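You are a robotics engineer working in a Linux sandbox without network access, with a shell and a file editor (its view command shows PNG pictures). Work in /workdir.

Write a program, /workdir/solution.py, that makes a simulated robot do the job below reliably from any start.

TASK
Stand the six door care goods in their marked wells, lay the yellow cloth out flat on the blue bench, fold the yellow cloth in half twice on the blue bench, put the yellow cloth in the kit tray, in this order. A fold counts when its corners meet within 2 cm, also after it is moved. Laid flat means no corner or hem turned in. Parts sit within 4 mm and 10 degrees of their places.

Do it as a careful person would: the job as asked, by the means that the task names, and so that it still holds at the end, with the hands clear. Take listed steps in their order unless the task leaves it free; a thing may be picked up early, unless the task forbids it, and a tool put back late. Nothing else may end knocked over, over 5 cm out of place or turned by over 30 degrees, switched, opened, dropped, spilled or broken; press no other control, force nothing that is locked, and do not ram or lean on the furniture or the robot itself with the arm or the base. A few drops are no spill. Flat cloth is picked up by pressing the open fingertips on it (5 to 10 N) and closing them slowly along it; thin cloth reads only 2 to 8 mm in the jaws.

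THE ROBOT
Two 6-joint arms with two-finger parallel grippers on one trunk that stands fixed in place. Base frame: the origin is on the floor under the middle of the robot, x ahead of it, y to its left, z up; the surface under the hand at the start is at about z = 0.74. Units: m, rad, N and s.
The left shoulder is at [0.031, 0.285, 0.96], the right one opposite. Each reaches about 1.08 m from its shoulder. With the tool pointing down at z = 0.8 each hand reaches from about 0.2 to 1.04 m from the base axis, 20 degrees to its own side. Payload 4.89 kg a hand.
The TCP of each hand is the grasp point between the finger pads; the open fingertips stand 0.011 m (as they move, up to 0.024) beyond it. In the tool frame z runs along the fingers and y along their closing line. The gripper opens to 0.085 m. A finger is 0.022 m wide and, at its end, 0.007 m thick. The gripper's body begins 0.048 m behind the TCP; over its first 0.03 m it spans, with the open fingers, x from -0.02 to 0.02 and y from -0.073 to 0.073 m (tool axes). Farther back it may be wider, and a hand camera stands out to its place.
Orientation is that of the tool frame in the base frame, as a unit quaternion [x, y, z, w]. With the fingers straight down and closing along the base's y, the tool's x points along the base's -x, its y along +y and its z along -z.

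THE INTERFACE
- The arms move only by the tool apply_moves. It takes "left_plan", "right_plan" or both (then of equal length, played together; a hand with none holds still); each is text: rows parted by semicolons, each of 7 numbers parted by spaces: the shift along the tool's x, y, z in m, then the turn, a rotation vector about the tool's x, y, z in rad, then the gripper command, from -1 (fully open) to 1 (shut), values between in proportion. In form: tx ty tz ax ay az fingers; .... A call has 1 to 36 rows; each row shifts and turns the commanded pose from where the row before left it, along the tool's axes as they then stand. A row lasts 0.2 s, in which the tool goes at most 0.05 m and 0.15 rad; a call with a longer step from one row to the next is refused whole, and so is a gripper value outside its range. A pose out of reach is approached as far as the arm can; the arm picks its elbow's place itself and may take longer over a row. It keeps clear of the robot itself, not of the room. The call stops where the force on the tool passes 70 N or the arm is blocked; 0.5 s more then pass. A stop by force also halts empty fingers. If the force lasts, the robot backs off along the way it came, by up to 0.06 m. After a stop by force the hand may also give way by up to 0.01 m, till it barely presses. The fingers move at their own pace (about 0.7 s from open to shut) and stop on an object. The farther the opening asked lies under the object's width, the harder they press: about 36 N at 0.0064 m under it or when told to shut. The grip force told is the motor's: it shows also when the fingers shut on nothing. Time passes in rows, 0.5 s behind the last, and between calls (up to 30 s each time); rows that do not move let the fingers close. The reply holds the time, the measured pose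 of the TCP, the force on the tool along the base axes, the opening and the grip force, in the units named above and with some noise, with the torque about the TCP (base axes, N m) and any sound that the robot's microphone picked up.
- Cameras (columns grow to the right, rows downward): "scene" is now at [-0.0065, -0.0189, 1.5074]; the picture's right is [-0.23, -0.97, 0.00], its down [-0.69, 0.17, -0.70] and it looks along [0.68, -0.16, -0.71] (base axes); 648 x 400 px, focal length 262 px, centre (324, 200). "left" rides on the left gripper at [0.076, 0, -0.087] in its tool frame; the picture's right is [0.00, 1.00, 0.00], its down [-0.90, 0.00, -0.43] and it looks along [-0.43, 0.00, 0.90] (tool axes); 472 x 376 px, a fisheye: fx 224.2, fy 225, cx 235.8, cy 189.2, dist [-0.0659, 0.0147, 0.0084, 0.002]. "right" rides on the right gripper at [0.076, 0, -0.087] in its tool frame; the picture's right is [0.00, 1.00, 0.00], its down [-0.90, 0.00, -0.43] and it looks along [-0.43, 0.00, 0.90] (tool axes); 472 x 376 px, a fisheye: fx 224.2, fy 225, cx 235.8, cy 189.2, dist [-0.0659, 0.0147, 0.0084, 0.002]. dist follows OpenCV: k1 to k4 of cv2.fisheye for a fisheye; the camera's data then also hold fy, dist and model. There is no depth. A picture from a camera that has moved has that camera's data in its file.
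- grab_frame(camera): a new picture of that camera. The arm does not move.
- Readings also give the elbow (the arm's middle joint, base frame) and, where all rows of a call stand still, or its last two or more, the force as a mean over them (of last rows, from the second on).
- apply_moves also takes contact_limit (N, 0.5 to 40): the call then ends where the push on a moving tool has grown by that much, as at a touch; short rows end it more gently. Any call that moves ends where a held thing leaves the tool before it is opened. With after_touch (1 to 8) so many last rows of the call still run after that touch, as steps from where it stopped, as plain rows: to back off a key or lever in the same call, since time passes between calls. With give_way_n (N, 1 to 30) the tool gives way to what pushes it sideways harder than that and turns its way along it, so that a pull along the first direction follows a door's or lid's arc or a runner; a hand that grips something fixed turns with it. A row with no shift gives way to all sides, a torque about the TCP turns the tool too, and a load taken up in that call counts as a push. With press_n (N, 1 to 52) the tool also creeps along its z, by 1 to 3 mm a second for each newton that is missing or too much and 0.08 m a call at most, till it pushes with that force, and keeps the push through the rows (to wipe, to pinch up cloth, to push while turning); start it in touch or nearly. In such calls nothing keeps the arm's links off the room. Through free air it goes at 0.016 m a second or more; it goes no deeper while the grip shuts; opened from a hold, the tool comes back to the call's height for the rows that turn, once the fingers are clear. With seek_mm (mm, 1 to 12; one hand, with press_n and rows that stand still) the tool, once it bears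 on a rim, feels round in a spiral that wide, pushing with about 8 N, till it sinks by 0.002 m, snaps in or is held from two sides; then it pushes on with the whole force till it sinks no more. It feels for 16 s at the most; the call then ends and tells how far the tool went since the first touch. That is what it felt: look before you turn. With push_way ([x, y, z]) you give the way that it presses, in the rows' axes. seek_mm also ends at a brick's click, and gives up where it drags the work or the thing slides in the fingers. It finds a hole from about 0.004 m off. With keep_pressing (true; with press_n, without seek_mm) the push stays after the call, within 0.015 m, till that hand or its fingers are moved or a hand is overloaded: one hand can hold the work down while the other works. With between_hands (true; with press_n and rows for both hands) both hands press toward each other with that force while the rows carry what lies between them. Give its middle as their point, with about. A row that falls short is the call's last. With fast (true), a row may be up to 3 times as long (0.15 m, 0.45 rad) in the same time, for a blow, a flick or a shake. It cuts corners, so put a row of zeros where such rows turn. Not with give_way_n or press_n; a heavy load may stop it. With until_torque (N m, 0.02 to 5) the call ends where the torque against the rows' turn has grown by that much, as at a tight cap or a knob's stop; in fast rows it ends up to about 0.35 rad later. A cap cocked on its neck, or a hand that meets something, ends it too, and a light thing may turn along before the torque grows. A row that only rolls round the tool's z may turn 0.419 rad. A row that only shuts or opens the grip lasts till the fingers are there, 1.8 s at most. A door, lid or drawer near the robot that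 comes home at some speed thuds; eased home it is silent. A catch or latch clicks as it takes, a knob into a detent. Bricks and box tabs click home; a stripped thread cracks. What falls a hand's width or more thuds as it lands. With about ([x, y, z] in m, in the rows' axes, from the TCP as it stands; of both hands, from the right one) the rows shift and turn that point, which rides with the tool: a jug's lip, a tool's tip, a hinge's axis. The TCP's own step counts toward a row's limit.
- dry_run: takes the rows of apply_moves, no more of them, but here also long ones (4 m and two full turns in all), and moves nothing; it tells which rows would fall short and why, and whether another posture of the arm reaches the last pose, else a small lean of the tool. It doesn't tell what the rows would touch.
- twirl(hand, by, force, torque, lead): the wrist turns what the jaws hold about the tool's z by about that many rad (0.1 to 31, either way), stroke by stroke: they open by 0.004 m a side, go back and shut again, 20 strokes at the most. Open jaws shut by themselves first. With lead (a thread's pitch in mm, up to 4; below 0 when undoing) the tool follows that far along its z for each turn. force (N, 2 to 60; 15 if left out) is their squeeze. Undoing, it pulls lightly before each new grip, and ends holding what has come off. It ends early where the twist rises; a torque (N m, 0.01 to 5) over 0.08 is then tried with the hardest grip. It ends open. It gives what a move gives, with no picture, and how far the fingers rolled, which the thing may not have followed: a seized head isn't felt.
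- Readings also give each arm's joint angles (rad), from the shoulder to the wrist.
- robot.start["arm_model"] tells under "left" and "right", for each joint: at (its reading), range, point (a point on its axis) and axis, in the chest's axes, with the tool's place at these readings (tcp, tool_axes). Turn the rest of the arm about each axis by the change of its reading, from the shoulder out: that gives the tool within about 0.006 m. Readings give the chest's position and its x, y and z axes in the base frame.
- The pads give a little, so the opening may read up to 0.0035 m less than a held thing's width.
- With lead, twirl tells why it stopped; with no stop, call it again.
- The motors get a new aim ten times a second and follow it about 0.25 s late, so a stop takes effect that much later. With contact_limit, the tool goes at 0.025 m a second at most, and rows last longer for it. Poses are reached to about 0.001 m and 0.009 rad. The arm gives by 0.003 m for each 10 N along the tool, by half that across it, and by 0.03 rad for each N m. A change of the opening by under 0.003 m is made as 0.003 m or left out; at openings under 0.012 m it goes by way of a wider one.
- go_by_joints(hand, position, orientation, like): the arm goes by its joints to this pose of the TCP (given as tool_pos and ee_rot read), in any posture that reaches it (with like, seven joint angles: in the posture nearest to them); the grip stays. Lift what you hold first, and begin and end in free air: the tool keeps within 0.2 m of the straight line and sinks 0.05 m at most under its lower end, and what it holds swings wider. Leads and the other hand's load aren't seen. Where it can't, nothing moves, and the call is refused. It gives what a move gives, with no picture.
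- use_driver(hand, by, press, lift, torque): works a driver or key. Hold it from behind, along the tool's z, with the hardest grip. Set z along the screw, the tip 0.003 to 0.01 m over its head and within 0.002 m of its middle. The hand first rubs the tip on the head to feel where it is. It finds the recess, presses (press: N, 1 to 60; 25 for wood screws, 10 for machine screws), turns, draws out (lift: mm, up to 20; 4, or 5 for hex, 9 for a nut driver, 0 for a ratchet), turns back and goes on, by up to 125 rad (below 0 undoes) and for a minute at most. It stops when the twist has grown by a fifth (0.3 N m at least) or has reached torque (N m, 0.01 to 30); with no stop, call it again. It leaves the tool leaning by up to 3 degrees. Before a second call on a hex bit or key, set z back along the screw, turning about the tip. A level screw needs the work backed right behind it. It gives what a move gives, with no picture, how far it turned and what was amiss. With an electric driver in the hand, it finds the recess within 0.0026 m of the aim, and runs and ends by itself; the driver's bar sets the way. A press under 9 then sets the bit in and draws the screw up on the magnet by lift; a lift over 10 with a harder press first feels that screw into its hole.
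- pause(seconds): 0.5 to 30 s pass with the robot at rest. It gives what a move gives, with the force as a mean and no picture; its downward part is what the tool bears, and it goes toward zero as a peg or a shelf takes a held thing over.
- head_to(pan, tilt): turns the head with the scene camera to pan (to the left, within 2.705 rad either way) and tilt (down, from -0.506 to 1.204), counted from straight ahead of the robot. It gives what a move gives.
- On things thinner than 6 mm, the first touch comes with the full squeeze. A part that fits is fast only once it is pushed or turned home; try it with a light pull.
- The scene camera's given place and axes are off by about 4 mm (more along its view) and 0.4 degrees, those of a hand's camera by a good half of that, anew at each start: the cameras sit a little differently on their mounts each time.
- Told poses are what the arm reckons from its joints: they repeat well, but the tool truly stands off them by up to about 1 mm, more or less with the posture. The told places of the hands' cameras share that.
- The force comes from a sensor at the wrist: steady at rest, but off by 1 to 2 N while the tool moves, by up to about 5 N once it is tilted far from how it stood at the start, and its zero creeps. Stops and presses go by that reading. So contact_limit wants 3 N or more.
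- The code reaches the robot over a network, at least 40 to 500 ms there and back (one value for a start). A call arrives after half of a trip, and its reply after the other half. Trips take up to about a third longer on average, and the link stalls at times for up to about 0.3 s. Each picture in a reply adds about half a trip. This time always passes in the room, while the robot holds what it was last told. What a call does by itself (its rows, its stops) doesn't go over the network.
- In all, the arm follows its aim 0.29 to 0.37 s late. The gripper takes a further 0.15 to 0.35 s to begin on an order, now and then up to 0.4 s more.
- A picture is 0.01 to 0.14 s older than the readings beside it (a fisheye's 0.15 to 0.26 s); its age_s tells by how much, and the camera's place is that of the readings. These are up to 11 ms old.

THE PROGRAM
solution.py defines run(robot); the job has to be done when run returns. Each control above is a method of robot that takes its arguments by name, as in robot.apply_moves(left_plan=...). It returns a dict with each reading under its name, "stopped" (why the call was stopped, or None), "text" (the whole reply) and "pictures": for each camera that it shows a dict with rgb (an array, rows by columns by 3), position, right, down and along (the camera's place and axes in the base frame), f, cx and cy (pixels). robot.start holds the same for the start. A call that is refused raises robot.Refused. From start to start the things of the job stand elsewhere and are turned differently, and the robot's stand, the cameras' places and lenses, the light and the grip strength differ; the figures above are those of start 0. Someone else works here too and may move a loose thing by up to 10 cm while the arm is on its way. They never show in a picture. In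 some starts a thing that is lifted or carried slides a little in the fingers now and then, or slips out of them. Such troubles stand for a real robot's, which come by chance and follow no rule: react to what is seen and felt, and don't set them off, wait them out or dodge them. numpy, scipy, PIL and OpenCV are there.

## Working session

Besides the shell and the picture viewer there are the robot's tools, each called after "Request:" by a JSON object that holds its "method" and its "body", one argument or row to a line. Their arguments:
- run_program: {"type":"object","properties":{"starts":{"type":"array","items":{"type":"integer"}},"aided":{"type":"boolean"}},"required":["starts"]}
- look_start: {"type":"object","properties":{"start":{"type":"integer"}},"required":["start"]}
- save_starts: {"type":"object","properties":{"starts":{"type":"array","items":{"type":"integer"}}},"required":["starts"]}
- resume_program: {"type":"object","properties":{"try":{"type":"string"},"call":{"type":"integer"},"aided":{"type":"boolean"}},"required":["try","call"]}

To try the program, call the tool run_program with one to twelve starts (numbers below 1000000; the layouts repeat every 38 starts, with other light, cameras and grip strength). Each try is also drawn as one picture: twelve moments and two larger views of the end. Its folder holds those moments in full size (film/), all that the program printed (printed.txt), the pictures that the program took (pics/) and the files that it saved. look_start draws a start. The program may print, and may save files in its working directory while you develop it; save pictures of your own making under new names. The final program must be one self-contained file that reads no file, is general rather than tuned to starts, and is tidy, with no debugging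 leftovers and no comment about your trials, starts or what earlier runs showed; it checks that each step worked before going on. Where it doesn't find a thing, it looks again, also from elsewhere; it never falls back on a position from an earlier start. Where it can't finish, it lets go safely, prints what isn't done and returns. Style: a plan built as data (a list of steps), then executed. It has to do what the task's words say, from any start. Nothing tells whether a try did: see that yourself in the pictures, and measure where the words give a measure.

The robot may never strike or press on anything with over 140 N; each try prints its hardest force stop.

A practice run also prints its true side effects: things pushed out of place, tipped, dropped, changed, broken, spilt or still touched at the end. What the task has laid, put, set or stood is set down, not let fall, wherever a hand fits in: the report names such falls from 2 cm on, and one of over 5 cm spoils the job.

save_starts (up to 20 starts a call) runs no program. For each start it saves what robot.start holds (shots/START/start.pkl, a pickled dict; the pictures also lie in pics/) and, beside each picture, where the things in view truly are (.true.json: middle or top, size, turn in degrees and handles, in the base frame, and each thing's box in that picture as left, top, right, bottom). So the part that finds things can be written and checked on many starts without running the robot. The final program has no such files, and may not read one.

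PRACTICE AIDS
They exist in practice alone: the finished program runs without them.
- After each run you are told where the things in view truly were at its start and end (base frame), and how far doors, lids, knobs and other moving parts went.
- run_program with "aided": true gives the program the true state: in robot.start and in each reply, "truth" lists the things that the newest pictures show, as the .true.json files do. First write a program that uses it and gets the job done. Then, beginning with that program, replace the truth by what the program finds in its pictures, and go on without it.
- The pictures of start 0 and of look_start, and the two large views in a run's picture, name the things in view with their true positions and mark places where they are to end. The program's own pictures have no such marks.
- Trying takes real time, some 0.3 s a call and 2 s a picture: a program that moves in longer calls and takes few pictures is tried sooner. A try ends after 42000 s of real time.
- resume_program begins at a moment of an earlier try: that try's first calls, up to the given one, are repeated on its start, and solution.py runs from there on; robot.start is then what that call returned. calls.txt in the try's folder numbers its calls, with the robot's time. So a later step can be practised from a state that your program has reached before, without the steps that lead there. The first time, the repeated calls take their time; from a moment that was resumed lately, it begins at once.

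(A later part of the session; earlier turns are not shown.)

```bash
cd /workdir; ls; wc -l src/*.py solution.py; cat dev/exp28.py
```

```text
__pycache__
build.sh
dev
final.sh
pics
runs
shots
solution.py
src
start0
summ.py
    92 src/a_view.py
   110 src/b_rig.py
   244 src/c_find.py
   397 src/d_goods.py
   488 src/e_cloth.py
    54 src/f_plan.py
  1472 solution.py
  2857 total


def run(robot):
    job = Job(robot); rig = job.rig
    job.tray = Tray.__new__(Tray); job.tray.middle, job.tray.turn = np.array([0.795, -0.43]), 0.0
    try:
        survey(job); draw_out(job)
        print("FLAT", lies_flat(job))
        survey(job); tag("draw2"); draw_out(job); survey(job)
    except Exception:
        print(traceback.format_exc())
```

Request:
{"method": "resume_program", "body": {
  "try": "035_start108",
  "call": 658,
  "aided": true
}}

```text
start 108: the program ran to its end; ended at 1319 s after 60 calls; force stops 0; side effects: polishing cloth is still touched; picture: runs/040_start108/film.png
truly, at the start (base frame, m): white wax stick middle [0.787, 0.106, 0.767], turned 51.0 degrees; beige wax stick middle [0.714, 0.165, 0.767], turned 109.0 degrees; red wax stick middle [0.808, 0.214, 0.767], turned 30.0 degrees; brown wax stick middle [0.767, 0.375, 0.767], turned -141.0 degrees; door oil bottle middle [0.706, 0.374, 0.78], turned 59.0 degrees; green wax tin middle [0.691, 0.311, 0.757], turned 65.0 degrees; yellow cloth middle [0.828, -0.05, 0.757], its own corners [[0.759, -0.002, 0.741], [0.727, -0.063, 0.75], [0.914, -0.089, 0.741], [0.836, 0.017, 0.752]], 30% lying open; blue bench top [0.84, -0.08, 0.74], turned -90.0 degrees; kit tray top [0.762, -0.33, 0.746], turned -90.0 degrees; kit tray middle [0.795, -0.33, 0.755], turned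 -90.0 degrees; care kit leaflet middle [0.966, 0.294, 0.873], turned -85.0 degrees
truly, at the end (base frame, m): white wax stick middle [0.9, -0.333, 0.773], turned 52.0 degrees; beige wax stick middle [0.9, -0.364, 0.773], turned 119.0 degrees; red wax stick middle [0.9, -0.395, 0.773], turned 33.0 degrees; brown wax stick middle [0.9, -0.426, 0.773], turned -137.0 degrees; door oil bottle middle [0.9, -0.463, 0.786], turned 61.0 degrees; green wax tin middle [0.901, -0.509, 0.763], turned 47.0 degrees; yellow cloth middle [0.645, -0.07, 0.73], its own corners [[0.763, 0.08, 0.741], [0.569, 0.046, 0.671], [0.591, -0.221, 0.675], [0.677, -0.15, 0.741]], 62% lying open; blue bench top [0.84, -0.08, 0.74], turned -90.0 degrees; kit tray middle [0.795, -0.428, 0.755], turned -90.0 degrees
```

```bash
cd /workdir; cat src/a_view.py src/b_rig.py src/e_cloth.py src/f_plan.py
```

```text
"""Packs the door care kit: six goods into their wells, then the cloth, spread, folded twice and laid in the tray."""
from contextlib import suppress
from dataclasses import dataclass

import cv2
import numpy as np
from scipy import ndimage, optimize
from scipy.spatial.transform import Rotation as Rot

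HANDS = ("left", "right")
SIDE = {"left": 1, "right": -1}
OTHER = {"left": "right", "right": "left"}
X, Y, Z = np.eye(3)
OPEN = 0.085
BENCH = 0.74
FRONT = 0.59
BENCH_COLOUR = np.array([115.0, 135.0, 170.0])


class Trouble(Exception):
    """A step did not do what it should."""


def unit(v):
    return np.asarray(v, float) / np.linalg.norm(v, axis=-1, keepdims=True)


def dot(a, b):
    return np.sum(a * b, -1, keepdims=True)


def at(xy, z=0.0):
    return np.array([xy[0], xy[1], z], float)


def across(v):
    """The level direction a quarter turn to the left of v."""
    return np.array([-v[1], v[0]])


def heading(angle):
    return np.array([np.cos(angle), np.sin(angle)])


class View:
    """A picture with its camera's geometry, its colours balanced on the blue bench."""

    def __init__(self, pic, mount=np.zeros(6)):
        self.rgb = np.ascontiguousarray(pic["rgb"][..., :3]).astype(np.float32)
        self.told = np.array(pic["position"], float), np.array([pic["right"], pic["down"], pic["along"]], float)
        self.origin, self.axes = self.mounted(mount)
        self.focal = np.array([pic["f"], pic.get("fy", pic["f"])], float)
        self.centre = np.array([pic["cx"], pic["cy"]], float)
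        self.dist = None if pic.get("dist") is None else np.array(pic["dist"], float)
        blurred = cv2.GaussianBlur(self.rgb, (0, 0), 0.8)
        self.pale_yellow = np.float32((blurred[..., :2].min(-1) > 243) & (blurred[..., 2] < 243))     # where red and green are clipped
        bench = self.sample(grid(0.62, 1.06, -0.62, 0.46, BENCH, 0.005)).reshape(-1, 3)
        bench = bench[(bench[:, 2] > 1.08 * bench[:, 0]) & (bench[:, 2] > 60)]
        if len(bench) > 50:
            usual, glare = np.median(bench, 0), np.clip((self.rgb - 225) / 30, 0, 1)
            self.rgb *= np.float32(BENCH_COLOUR / usual if usual[2] < 245 else 0.75)
            self.rgb += glare * (self.rgb.max(-1, keepdims=True) - self.rgb)

    def mounted(self, mount):
        """The camera's place and axes where it sits off its told ones by this shift and turn."""
        origin, axes = self.told
        return origin + mount[:3] @ axes, Rot.from_rotvec(mount[3:]).as_matrix() @ axes

    def pixels(self, points):
        q = (np.asarray(points, float) - self.origin) @ self.axes.T
        if self.dist is None:
            return self.centre + self.focal * q[..., :2] / np.maximum(q[..., 2:], 1e-6)
        r = np.linalg.norm(q[..., :2], axis=-1, keepdims=True) + 1e-12
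        angle = np.arctan2(r, q[..., 2:])
        return self.centre + self.focal * q[..., :2] / r * angle * np.polyval([*self.dist[::-1], 1], angle ** 2)

    def shows(self, points):
        """Which points lie in the picture, clear of its round border and of the gripper."""
        u, v = np.moveaxis(self.pixels(points) - self.centre, -1, 0)
        return (v > 12 - self.centre[1]) & (np.hypot(u, v) < 215) & (v < np.where(abs(u) < 60, 110, 25))

    def sample(self, points, image=None):
        """The picture's colours at an array of points (two or more leading axes)."""
        uv = self.pixels(points).astype(np.float32)
        flat = uv.reshape(len(uv), -1, 2)
        found = cv2.remap(self.rgb if image is None else image, flat[..., 0], flat[..., 1], cv2.INTER_LINEAR)
        return found.reshape(uv.shape[:-1] + found.shape[2:])


def grid(x0, x1, y0, y1, z, step):
    gx, gy = np.meshgrid(np.arange(x0, x1, step), np.arange(y0, y1, step), indexing="ij")
    return np.stack([gx, gy, np.full_like(gx, z)], -1)


def upright(yaw=0.0):
    """Fingers straight down; at yaw 0 they close along y and the camera is on the robot's side."""
    return Rot.from_euler("z", yaw).as_matrix() @ np.diag([-1.0, 1.0, -1.0])


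def attitude(R):
    """An orientation as tilt about x and y and yaw; between two of these the wrist never passes its stop."""
    axis = np.cross(-Z, R[:, 2])
    tilt = axis / np.sinc(np.arctan2(np.linalg.norm(axis), -R[2, 2]) / np.pi)
    camera = Rot.from_rotvec(-tilt).apply(R[:, 0])
    return np.array([*tilt[:2], np.arctan2(-camera[1], -camera[0])])


def orientation(tilt_x, tilt_y, yaw):
    return Rot.from_rotvec([tilt_x, tilt_y, 0]).as_matrix() @ upright(yaw)


def tip_reach(gap):
    """How far the fingertips stand beyond the TCP at this opening."""
    return 0.011 + 0.013 * (1 - (gap / OPEN) ** 2.2)


def posture(hand, p, R):
    """The shoulder's pan in this pose, and how much farther the arm could stretch."""
    wrist = np.asarray(p, float) - 0.242 * R[:, 2] - [0.06, 0.42 * SIDE[hand], 0.96]
    pan = np.arctan2(wrist[1], wrist[0]) + SIDE[hand] * np.arcsin(min(1.0, 0.134 / np.hypot(*wrist[:2])))
    normal = at(across(heading(pan)))
    wrist = wrist - 0.1 * unit(np.cross(R[:, 2], normal))
    return pan, 0.8165 - np.linalg.norm(wrist - normal * (wrist @ normal))


class Rig:
    """Moves the hands through poses given in the base frame."""

    def __init__(self, robot):
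        self.robot = robot
        self.now = robot.start
        self.aim = {h: self.pose(h) for h in HANDS}
        self.gap = {h: OPEN for h in HANDS}
        self.mount = {h: np.zeros(6) for h in HANDS}

    def pose(self, hand):
        return np.array(self.now[hand + "_tool_pos"], float), Rot.from_quat(self.now[hand + "_ee_rot"]).as_matrix()

    def width(self, hand):
        return self.now[hand + "_grip_width"]

    def look(self, camera):
        self.robot.pause(seconds=0.5)
        return View(self.robot.grab_frame(camera=camera)["pictures"][camera], self.mount[camera])

    def move(self, ways, speed=0.22, rows=1, **options):
        """ways: for each hand its stations (position, orientation, opening); None keeps a value."""
        last = {h: (*self.aim[h], self.gap[h]) for h in ways}
        tracks = {h: [] for h in ways}
        for leg in zip(*ways.values()):
            goals = {h: [old if new is None else new for old, new in zip(last[h], (*station, None, None, None))]
                     for h, station in zip(ways, leg)}
            turns = {h: attitude(goals[h][1]) - attitude(last[h][1]) for h in ways}
            count = int(np.ceil(max([rows] + [(np.hypot(*turn[:2]) + abs(turn[2])) / 0.145 for turn in turns.values()]
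                                    + [np.linalg.norm(goals[h][0] - last[h][0]) / (0.2 * speed) for h in ways]) - 1e-6))
            for h in ways:
                (p0, R0, g0), (p1, R1, g1) = last[h], goals[h]
                tracks[h] += [(p0 + (p1 - p0) * s, orientation(*attitude(R0) + turns[h] * s), g0 + (g1 - g0) * s)
                              for s in np.arange(1, count + 1) / count]
                last[h] = (np.array(p1, float), R1, g1)
        total = len(next(iter(tracks.values())))
        for first in range(0, total, 35):
            part = {h: track[first:first + 35] for h, track in tracks.items()}
            if not self.play({h: track + track[-1:] * (not options) for h, track in part.items()}, options):
                return False
        return True

    def play(self, tracks, options):
        """Runs one call. False where it ended at a touch that was asked for; any other stop is trouble."""
        plans = {}
        for h, track in tracks.items():
            (p0, R0), rows = self.aim[h], []
            for p, R, gap in track:
                row = [*(R0.T @ (p - p0)), *Rot.from_matrix(R0.T @ R).as_rotvec(), np.clip(1 - 2 * gap / OPEN, -1, 1)]
                rows.append(" ".join(f"{v:.6f}" for v in row))
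                p0, R0 = p, R
            plans[h + "_plan"] = ";".join(rows)
        try:
            self.now = self.robot.apply_moves(**plans, **options)
        except self.robot.Refused as refusal:
            raise Trouble(f"a move was refused: {refusal}")
        for h, track in tracks.items():
            self.aim[h], self.gap[h] = self.pose(h), track[-1][2]
        stopped, off = self.now["stopped"], max(np.linalg.norm(self.aim[h][0] - tracks[h][-1][0]) for h in tracks)
        if stopped and "contact_limit" in options:
            return False
        if stopped or (off > 0.015 and "press_n" not in options):
            raise Trouble(stopped or "a hand fell short of its aim")
        return True

    def hold_still(self, hands, rows, gap=None, **options):
        self.move({h: [(None, None, gap)] for h in hands}, rows=rows, **options)

    def rise(self, hand, z):
        if self.aim[hand][0][2] < z - 0.005:
            self.move({hand: [(at(self.aim[hand][0], z),)]})

    def set_gap(self, hands, gap):
        try:
            self.move({h: [(None, None, gap), ()] for h in hands})
        except Trouble:
            self.move({h: [(None, None, gap), ()] for h in hands})


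CLOTH_SIDE = 0.292
FOLDED = {"wide": (0.5, 1), "long": (1, 0.5), "quarter": (0.5, 0.5)}    # depth and width, in sides
SIDEWAYS = 1.15     # the lean at which the jaws take an edge
OVER_THE_EDGE = (0.565, 0.33, 0), (0.565, 0.20, 0), (0.70, 0.08, 0)


class Outline:
    """The cloth's silhouette on a level plane."""
    STEP = 0.001

    def __init__(self, view, z, window=(0.53, 1.09, -0.66, 0.40), least=0.004, beside=None):
        points = grid(*window, z, self.STEP)
        rgb = cv2.GaussianBlur(view.sample(points), (0, 0), 1.0)
        yellow = is_yellow(rgb) | (view.sample(points, view.pale_yellow) > 0.5) & (points[..., 0] > FRONT + 0.004)
        if beside:
            yellow &= ~ndimage.binary_dilation(beside.ground(points) > BENCH, iterations=15)
        labels, count = ndimage.label(ndimage.binary_closing(ndimage.binary_opening(yellow, iterations=2), iterations=4))
        if not count:
            raise Trouble("the cloth is not in view")
        core = labels == 1 + np.argmax(np.bincount(labels.ravel())[1:])
        inner, outer = ndimage.binary_erosion(core, iterations=3), ~ndimage.binary_dilation(core, iterations=8)
        tint = rgb @ [0.5, 0.5, -1]
        halfway = sum(tint[tuple(ndimage.distance_transform_edt(~zone, return_distances=False, return_indices=True))]
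                      for zone in (inner, outer)) / 2
        mask = ndimage.binary_fill_holes(ndimage.binary_dilation(inner, iterations=8, mask=tint > halfway))
        self.inside = points[mask][:, :2]
        self.area = len(self.inside) * self.STEP ** 2 / CLOTH_SIDE ** 2
        if self.area < least:
            raise Trouble("the cloth is not in view")
        self.middle = self.inside.mean(0)
        rim = max(cv2.findContours(mask.astype(np.uint8), cv2.RETR_EXTERNAL, cv2.CHAIN_APPROX_NONE)[0], key=len)[:, 0]
        self.rim = points[rim[:, 1], rim[:, 0], :2]
        self.fit_sides()

    def fit_sides(self):
        """Corners run near left, far left, far right, near right; side k goes from corner k to the next."""
        self.tips = np.array([self.rim[np.argmax(self.rim @ way)] for way in ((-1, 1), (1, 1), (1, -1), (-1, -1))])
        lines, self.waves = [], []
        for k in range(4):
            a, b = self.tips[k], self.tips[(k + 1) % 4]
            along = (self.rim - a) @ (b - a) / max((b - a) @ (b - a), 1e-9)
            out = across(unit(b - a + 1e-9))
            edge = self.rim[(abs(along - 0.5) < 0.42) & ((self.rim - self.middle) @ out > 0)]
            edge = edge if len(edge) > 5 else np.array([a, b])
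            line = cv2.fitLine(np.float32(edge * 1000), cv2.DIST_HUBER, 2, 0.01, 0.01).ravel().astype(float)
            normal = across(line[:2])
            lines.append((normal, normal @ line[2:] / 1000))
            self.waves.append(np.abs(edge @ normal - lines[-1][1]).max())
        self.corners = np.array([np.linalg.lstsq([lines[k - 1][0], lines[k][0]], [lines[k - 1][1], lines[k][1]], rcond=None)[0]
                                 for k in range(4)])
        self.lengths = np.linalg.norm(np.roll(self.corners, -1, 0) - self.corners, axis=1)
        self.blunt = np.array([np.linalg.norm(self.rim - c, axis=1).min() for c in self.corners])

    def is_square(self, slack):
        """Whether the cloth lies open but for its corners."""
        return self.area > 1 - 0.015 * slack and self.lengths.min() > CLOTH_SIDE - 0.008 * slack and self.blunt.max() < 0.035

    def shape(self, slack=1.0):
        if self.is_square(slack) and self.blunt.max() < 0.015:
            return "flat"
        for name, sides in FOLDED.items():
            if np.allclose(self.lengths / CLOTH_SIDE, 2 * sides, atol=0.1) and self.blunt.max() < 0.02 and max(self.waves) < 0.015:
                return name
        return "loose"

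    def is_heap(self):
        return self.area < 0.42 or np.linalg.norm(self.tips[0] - self.tips[3]) < 0.15

    def has_side_turned_in(self):
        return self.lengths[[0, 2]].min() > CLOTH_SIDE - 0.025 and self.lengths[[1, 3]].max() < CLOTH_SIDE - 0.015

    def near_corners(self):
        """Left and right. A flat cloth's are placed by its whole square, a sharp one by its sides, a ragged one by its tip."""
        if self.shape(1.5) == "flat":
            a, b, c, d = self.corners
            half = unit(a + b - c - d + across(b + c - a - d)) * CLOTH_SIDE / 2
            return [self.corners.mean(0) + across(half) + s * half for s in (1, -1)]
        return [self.corners[k] if np.linalg.norm(self.corners[k] - self.tips[k]) < 0.006 else self.tips[k] for k in (0, 3)]

    def pinch_spots(self, pleated, deeper):
        """Left and right: inside the tips of a heap's near end, or on the outermost pleats of one that has been drawn."""
        back, outward, inward, inset = (0.12, 3, 1, 0.028) if pleated else (0.05, 1, 0.5, 0.021)
        end = self.inside[self.inside[:, 0] < self.inside[:, 0].min() + 0.06].mean(0)
        way = unit(end - self.middle - 0.01 * X[:2])
        rim = self.rim[self.rim @ way > (self.rim @ way).max() - back]
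        return [rim[np.argmax(rim @ (way + outward * side))] - (inset + deeper) * unit(way + inward * side)
                for side in (-across(way), across(way))]


def find_cloth(view, z, tray):
    """The cloth beside the tray, or else in it."""
    try:
        return Outline(view, z, least=0.08, beside=tray)
    except Trouble:
        return Outline(view, z, least=0.08)


def on_bench(spots, margin):
    return np.maximum(spots, (FRONT + margin, -np.inf))


def check_grip(rig, layers=1):
    if min(rig.width(h) for h in HANDS) < (0.0006 if layers == 1 else 0.0017):
        raise Trouble("a hand has missed the cloth or a layer of it")


class Pair:
    """Both hands side by side. xy is the middle between the fingertips, span runs from there to the left ones.

    height counts from the bench, lean points the fingers ahead, splay leans each wrist away from the other,
    turn swings the whole pair to the left, and alike puts both cameras on the left instead of outside.
    """

    def __init__(self, rig, left, right, **state):
< truncated lines 319-414 >
...)

    def withdraw(self, gap=0.04):
        """Draws the fingers back along their length, opens them to this gap and lifts them."""
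        self.rig.move({h: [(self.rig.aim[h][0] - 0.05 * self.rig.aim[h][1][:, 2],)] for h in HANDS}, speed=0.12)
        self.set_gap(gap)
        self.rig.move({h: [(self.rig.aim[h][0] + 0.05 * Z,)] for h in HANDS})


def lies_in_tray(job):
    return np.linalg.norm(job.cloth.middle - job.tray.point(*Tray.BAY)[:2]) < 0.035


def survey(job, x=0.76, y=LANE, top=0.001, height=0.29):
    """Looks at the cloth from above this place, or from where it turns out to be, and notes its shape."""
    rig = job.rig
    for elsewhere in (LANE - 0.24, LANE + 0.08, LANE):
        rig.move({"left": [(np.array([0.60, LANE + 0.27, 0.96]), upright(-np.pi / 2), 0.05)],
                  "right": [(np.array([x, y, BENCH + height]), upright(np.pi / 2), OPEN)]})
        view = rig.look("right")
        with suppress(Trouble):
            job.cloth = find_cloth(view, BENCH + top, job.tray)
            if DEV: show(job.cloth)
            elsewhere = min(job.cloth.middle[1], LANE + 0.08)
            if abs(elsewhere - y) < 0.11:
                job.shape = job.shape if lies_in_tray(job) else job.cloth.shape(1 if job.attempt < 2 else 1.5)
                return job.cloth
        y = elsewhere
    raise Trouble("the cloth is not in view")


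def expect(job, shape):
    if job.shape != shape:
        raise Trouble(f"the cloth lies {job.shape}, not {shape}")


def pinch_and_draw(pair):
    """Pinches the cloth, pulls the pinches apart and draws the cloth over the bench's front edge."""
    pair.pinch()
    pair.go(dict(height=0.08), dict(xy=(0.68, LANE), height=0.33, span=pair.squared()), dict(turn=0.0))
    pair.stretch()
    pair.follow(LANE, *OVER_THE_EDGE, (0.87, 0.04, 0.15), (0.87, 0.02, 0.15), speed=0.2)
    pair.loosen(0.03)
    pair.withdraw(OPEN)


def open_heap(job):
    """Takes a heap at two places near its end, with room left between the fingers."""
    above = np.clip(job.cloth.middle + [-0.04, 0.04], (0.62, -0.3), (0.82, 0.0))
    spots = survey(job, *above, top=0.012, height=0.24).pinch_spots(job.pleated, 0.007 * (job.attempt % 3))
    pair = Pair(job.rig, *on_bench(spots, 0.03), splay=(0.35, 0.35), gap=0.045)
    span = np.maximum(pair.state["span"], (-np.inf, 0.023))
    pair.go(dict(span=span + 0.07 * Y[:2]), dict(span=span))
    pinch_and_draw(pair)
    job.pleated = True


def draw_by_side(job):
    """Takes the cloth by its right side, so that hems turned in at the sides come to lie near and far."""
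    far, front = job.cloth.corners[2:]
    line = unit(front - far)
    spots = front - 0.022 * line - 0.028 * across(line), far + 0.022 * line - 0.028 * across(line)
    pair = Pair(job.rig, *spots, splay=(0.15, 0.0), turn=np.pi / 2, alike=True, gap=0.045)
    pair.state["span"] = -across(pair.state["span"])
    pair.go(dict(xy=(0.72, LANE), height=0.2, turn=0.0), dict(xy=np.mean(spots, 0), height=0.13, turn=np.pi / 2))
    pinch_and_draw(pair)


def lane_for(half):
    """Where a cloth of this half width is worked on."""
    return LANE + max(0, CLOTH_SIDE / 2 - half) / 2


def take_near_edge(job, overhang, layers=1, alike=False):
    """Drags the near edge out over the bench's front edge and takes it there by its ends."""
    left, right = job.cloth.near_corners()
    overhang += 0.003 * (job.attempt % 3)
    half, line = np.linalg.norm(left - right) / 2, unit(left - right)
    inward, splay = -across(line) * (overhang + 0.016), 0.22 * (half < 0.105)
    pair = Pair(job.rig, *on_bench([left + inward - 0.018 * line, right + inward + 0.018 * line], 0.01), splay=(splay, splay))
    y = np.clip(pair.state["xy"][1], lane_for(half) - 0.015, lane_for(half) + 0.015)
    pair.drag(*[np.array([FRONT + 0.014, y + s * (half - 0.018)]) for s in (1, -1)])
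    if DEV: DEV("gdrag")
    pair.state.update(span=(half - 0.015) * Y[:2], alike=alike)
    pair.scoop(overhang, 0.014 * (layers == 1 and half > 0.12))
    if DEV: print("BITE", pair.bite, pair.state["xy"][0]); DEV("gbit")
    check_grip(job.rig, layers)
    return pair


def hang(pair, y):
    pair.follow(y, (0.60, 0.09, 0.9), (0.70, 0.33, 0.0))
    check_grip(pair.rig)


def draw_out(job):
    """Hangs the cloth by its near corners and draws it back on to the bench over the front edge."""
    pair = take_near_edge(job, 0.014)
    hang(pair, LANE)
    if pair.state["span"][1] < CLOTH_SIDE / 2 - 0.018:
        pair.stretch()
    pair.follow(LANE, *OVER_THE_EDGE, (0.855, 0.07, 0.0), (0.875, 0.03, 0.05), speed=0.18)
    check_grip(job.rig)
    pair.loosen(0.016)
    pair.follow(LANE, (0.908, 0.018, 0.25), speed=0.08)
    pair.go(dict(gap=0.04, height=0.04), dict(xy=(0.86, LANE), height=0.12))


def near_corner_lacks(job):
    """How much each near corner lacks, by the worse of the whole view and a close one from straight above."""
    left, right = job.cloth.near_corners()
    Pair(job.rig, left - 0.035 * Y[:2], right + 0.035 * Y[:2], height=0.11, gap=0.05).go({})
    lacks = {}
    for hand, k, (x, y) in zip(HANDS, (0, 3), (left, right)):
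        window = x - 0.03, x + 0.075, *sorted((y + 0.03 * SIDE[hand], y - 0.075 * SIDE[hand]))
        lacks[hand] = max(Outline(job.rig.look(hand), BENCH + 0.001, window).blunt[k], job.cloth.blunt[k] - 0.003)
    if DEV: print("CLOSE", {h: round(v, 4) for h, v in lacks.items()})
    return lacks


def smooth_corner(job, hand, lack):
    """Strokes this hand's near corner outward, just clear of the cloth, while the other hand holds the cloth down."""
    rig, other, corner = job.rig, OTHER[hand], job.cloth.corners[0 if hand == "left" else 3]
    inward, start = unit(job.cloth.middle - corner), 0.025 + 1.8 * lack
    spots = {hand: corner + start * inward, other: corner + 0.23 * inward}
    pair = Pair(rig, spots["left"], spots["right"], splay=(0.1, 0.1))
    pair.go({}, dict(height=0.03))
    pair.go(dict(height=0.005), speed=0.05)
    rig.move({other: [(rig.aim[other][0] - 0.004 * Z,), ()]}, rows=2, press_n=5, keep_pressing=True)
    p = rig.aim[hand][0]
    rig.move({hand: [(p + at((distance - start) * inward, rise),)
                     for distance, rise in ((start - 0.015, 0), (lack + 0.01, 0.003), (lack, 0), (-0.012, -0.002))]}, speed=0.02)
    for h in (hand, other):
        rig.rise(h, BENCH + 0.12)


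def lies_flat(job):
    """Looks at the cloth, then closely at its near corners, and smooths them where they curl. A corner that
    three more draws have not opened is left as it is."""
    for again in (True, True, False):
        if not survey(job).is_square(1 if job.attempt < 2 else 1.5):
            return False
        if DEV: tag("close")
        hand, lack = max(near_corner_lacks(job).items(), key=lambda item: item[1])
        if lack < 0.007 or not again:
            break
        smooth_corner(job, hand, lack)
        if DEV: tag("smoothed")
    sharp = lack < (0.007 if job.redraws else 0.0045) and job.cloth.blunt[1:3].max() < 0.007
    if not sharp:
        print("a corner of the cloth is not flat")
    return job.shape == "flat" and (sharp or job.redraws > 2)


def spread(job):
    """Works on the cloth as its outline calls for, till it lies flat."""
    for _ in range(3):
        if lies_flat(job):
            return
        job.redraws += job.shape == "flat"
        if DEV: tag("g")
        (open_heap if job.cloth.is_heap() else draw_by_side if job.cloth.has_side_turned_in() else draw_out)(job)
        if DEV: tag("r")
    if not lies_flat(job):
        raise Trouble("the cloth does not lie flat yet")


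def double_over(pair):
    """Draws the hanging cloth just on to the bench and brings the held hem back over the other. Gives that one's ends."""
    rig, span, hem = pair.rig, pair.state["span"][1], FRONT + 0.014
    y = lane_for(span + 0.015)
    hang(pair, y)
    pair.follow(y, *OVER_THE_EDGE, (hem + 0.2, 0.055, 0), speed=0.18)
    pair.follow(y, (hem + CLOTH_SIDE - pair.bite - 0.015, 0.05, 0), speed=0.1)
    pair.follow(y, (hem + 0.216, 0.10, 0.2), (hem + 0.146, 0.12, 0.45), (hem + 0.05, 0.06, 1.05), speed=0.12)
    check_grip(rig)
    below = []
    for hand, corner in zip(HANDS, (0, 3)):
        due = tip = np.array([hem, y + SIDE[hand] * (span + 0.015)])
        with suppress(Trouble):
            tip = Outline(rig.look(hand), BENCH, (hem - 0.03, hem + 0.08, due[1] - 0.05, due[1] + 0.05)).tips[corner]
        if DEV: print("BELOW", tip, "due", due)
        below.append(due + np.clip(tip - due, -0.025, 0.025))
    return np.array(below)


def lay_hem(pair, left, right):
    """Lays the held hem down between these places and lets go."""
    goal = (left + right) / 2 + pair.bite * X[:2]
    pair.go(dict(xy=goal + [0.015, 0], height=0.032, lean=1.1, span=unit(left - right) * pair.state["span"][1]),
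            dict(xy=goal, height=0.021), speed=0.08)
    pair.loosen(0.012)
    pair.withdraw()
    pair.go(dict(xy=(0.6, LANE), height=0.18, span=0.14 * Y[:2], lean=0.0, splay=(0, 0)))


def first_fold(job):
    if DEV: tag("gf1")
    pair = take_near_edge(job, 0.017)
    lay_hem(pair, *(double_over(pair) - 0.003 * X[:2]))
    if DEV: tag("fold1")
    survey(job, 0.66, top=0.003)
    expect(job, "wide")


def turn_lengthwise(job):
    """Lifts the once folded cloth by its paired corners and lays it down with a short side along the front edge."""
    if DEV: tag("gturn")
    pair = take_near_edge(job, 0.017, layers=2, alike=True)
    x, y = FRONT + pair.state["span"][1] + 0.02, LANE - 0.016
    pair.follow(pair.state["xy"][1], (0.60, 0.07, 0.9), (0.68, 0.18, 0.45), speed=0.18)
    pair.go(*[dict(xy=(x, y + 0.05 * k), turn=k * np.pi / 6) for k in (1, 2, 3)])
    check_grip(job.rig)
    pair.go(*[dict(xy=(x, y + back), height=height, lean=lean)
              for back, height, lean in ((0.15, 0.14, 0.45), (0.11, 0.115, 0.45), (0.05, 0.065, 0.5), (0, 0.018, 0.6))], speed=0.12)
    check_grip(job.rig)
    pair.slide_off(0.014, 0.03)
    pair.go(dict(xy=(x, y - 0.012), height=0.045, lean=0.2), speed=0.08)
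    pair.go(dict(xy=(x, y + 0.02), height=0.14, gap=0.04, span=0.145 * Y[:2]), dict(xy=(0.68, LANE), height=0.18, turn=0.0, lean=0.0))
    if DEV: tag("fold1t")
    survey(job, 0.66, top=0.003)
    expect(job, "long")


def second_fold(job):
    """Folds by the free corners, on the right. A lower half that is too wide shows that its layers have shifted."""
    if DEV: tag("gf2")
    pair = take_near_edge(job, 0.018, layers=2)
    left, right = double_over(pair)
    if left[1] - right[1] > CLOTH_SIDE / 2 + 0.005:
        print("Not done well: the cloth's layers have shifted, so its corners may not meet")
    lay_hem(pair, np.array([left[0], right[1] + CLOTH_SIDE / 2 - 0.002]), right)
    if DEV: tag("fold2")
    survey(job, 0.61, LANE + 0.04, top=0.004, height=0.2)
    expect(job, "quarter")


def stow(job):
    """Lifts the folded cloth by its corners and lays it in the tray's bay, the crease first."""
    if lies_in_tray(job):
        return
    if DEV: tag("gstow")
    pair = take_near_edge(job, 0.021, layers=4)
    pair.follow(pair.state["xy"][1], (0.60, 0.07, 0.9), (0.68, 0.2, 0.8), speed=0.15)
    x, y, _ = job.tray.point(*Tray.BAY)
    pair.follow(y, (x + 0.02, 0.2, 0.8), (x + 0.1, 0.18, 0.8), speed=0.15)
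    check_grip(job.rig)
    pair.follow(y, (x + 0.1, 0.15, 0.8), (x + 0.06, 0.115, 0.7), (x - 0.005, 0.06, 0.6), (x - 0.055, 0.022, 0.6), speed=0.12)
    pair.slide_off(0.016, 0.027)
    if DEV: DEV("gslid")
    pair.withdraw()
    pair.go(dict(xy=(0.66, y + 0.13), height=0.18, span=0.12 * Y[:2], lean=0.3, splay=(0.1, 0)))
    if DEV: tag("end")
    survey(job, x, y, top=0.016, height=0.2)
    if not lies_in_tray(job):
        raise Trouble("the cloth does not lie in the tray")


def regain_cloth(job):
    """After a mishap: a cloth that hangs is drawn on to the bench, and a folded one that overhangs is dragged back."""
    rig, was_loose = job.rig, job.shape == "loose"
    tips = [p + R[:, 2] * tip_reach(rig.gap[h]) for h in HANDS for p, R in [rig.pose(h)]]
    pair = Pair(rig, tips[0][:2], tips[1][:2], splay=(0.3, 0.3), alike=attitude(rig.pose("right")[1])[2] < np.pi / 4)
    if any(rig.gap[h] == 0 and rig.width(h) > 0.0006 and tip[2] > BENCH + 0.08 for h, tip in zip(HANDS, tips)):
        pair.go(dict(xy=(0.70, LANE), height=0.33, span=np.clip(pair.squared(), 0, 0.14)))
        pair.follow(LANE, *OVER_THE_EDGE, (0.87, 0.02, 0.15))
    if min(rig.aim[h][0][2] for h in HANDS) < BENCH + 0.15:
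        with suppress(Trouble):
            pair.loosen(0.03)
            pair.withdraw()
    cloth = survey(job, 0.7)
    if not was_loose and cloth.inside[:, 0].min() < FRONT - 0.004 and cloth.tips[1:3, 0].max() < 0.895:
        if DEV: tag("gback")
        spots = cloth.tips[1:3] - [[0.025, 0.02], [0.025, -0.02]]
        splay = 0.22 * (spots[0, 1] - spots[1, 1] < 0.18)
        Pair(rig, *spots, splay=(splay, splay)).drag(*(spots + 0.036 * X[:2]))
        survey(job, 0.7)


@dataclass(frozen=True)
class Step:
    name: str
    act: object
    recover: object = None  # what makes ready for another try
    tries: int = 3
    needs: str = None       # the cloth's shape that the step starts from


PLAN = [
    Step("find the tray's wells", find_wells),
    Step("find the goods", find_goods),
    *[Step(f"stand good {number} of 6 in its well", stand_next_good, regain_good, 8) for number in range(1, 7)],
    Step("slide the tray aside", make_room, let_go_of_tray, needs="loose"),
    Step("lay the cloth out flat", spread, regain_cloth, 7),
    Step("fold the cloth in half", first_fold, regain_cloth, 4, "flat"),
    Step("turn the cloth lengthwise", turn_lengthwise, regain_cloth, 4, "wide"),
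    Step("fold the cloth in half again", second_fold, regain_cloth, 4, "long"),
    Step("slide the tray back", put_tray_back, let_go_of_tray, needs="quarter"),
    Step("put the cloth in the tray", stow, regain_cloth, 4, "quarter"),
]


def perform(job, step):
    """Tries a step till it is done or the cloth no longer lies as it needs. False where the tries run out."""
    for job.attempt in range(step.tries):
        try:
            if DEV: tag(step.act.__name__.split("_")[-1])
            if job.attempt and step.recover:
                step.recover(job)
            if step.needs in (None, job.shape):
                step.act(job)
            return True
        except Trouble as trouble:
            print(f"{step.name}: {trouble}")
    with suppress(Trouble):
        if step.recover:
            step.recover(job)
    return False


def run(robot):
    job, number, needs = Job(robot), 0, [step.needs for step in PLAN]
    for _ in range(len(PLAN) + 12):
        if number == len(PLAN) or not perform(job, PLAN[number]):
            break
        number = number + 1 if needs[number] in (None, job.shape) else needs.index(job.shape)
    if number < len(PLAN):
        print("Not done:", "; ".join(step.name for step in PLAN[number:]))
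    for hand in HANDS:
        with suppress(Trouble):
            job.rig.rise(hand, TRAVEL)
```

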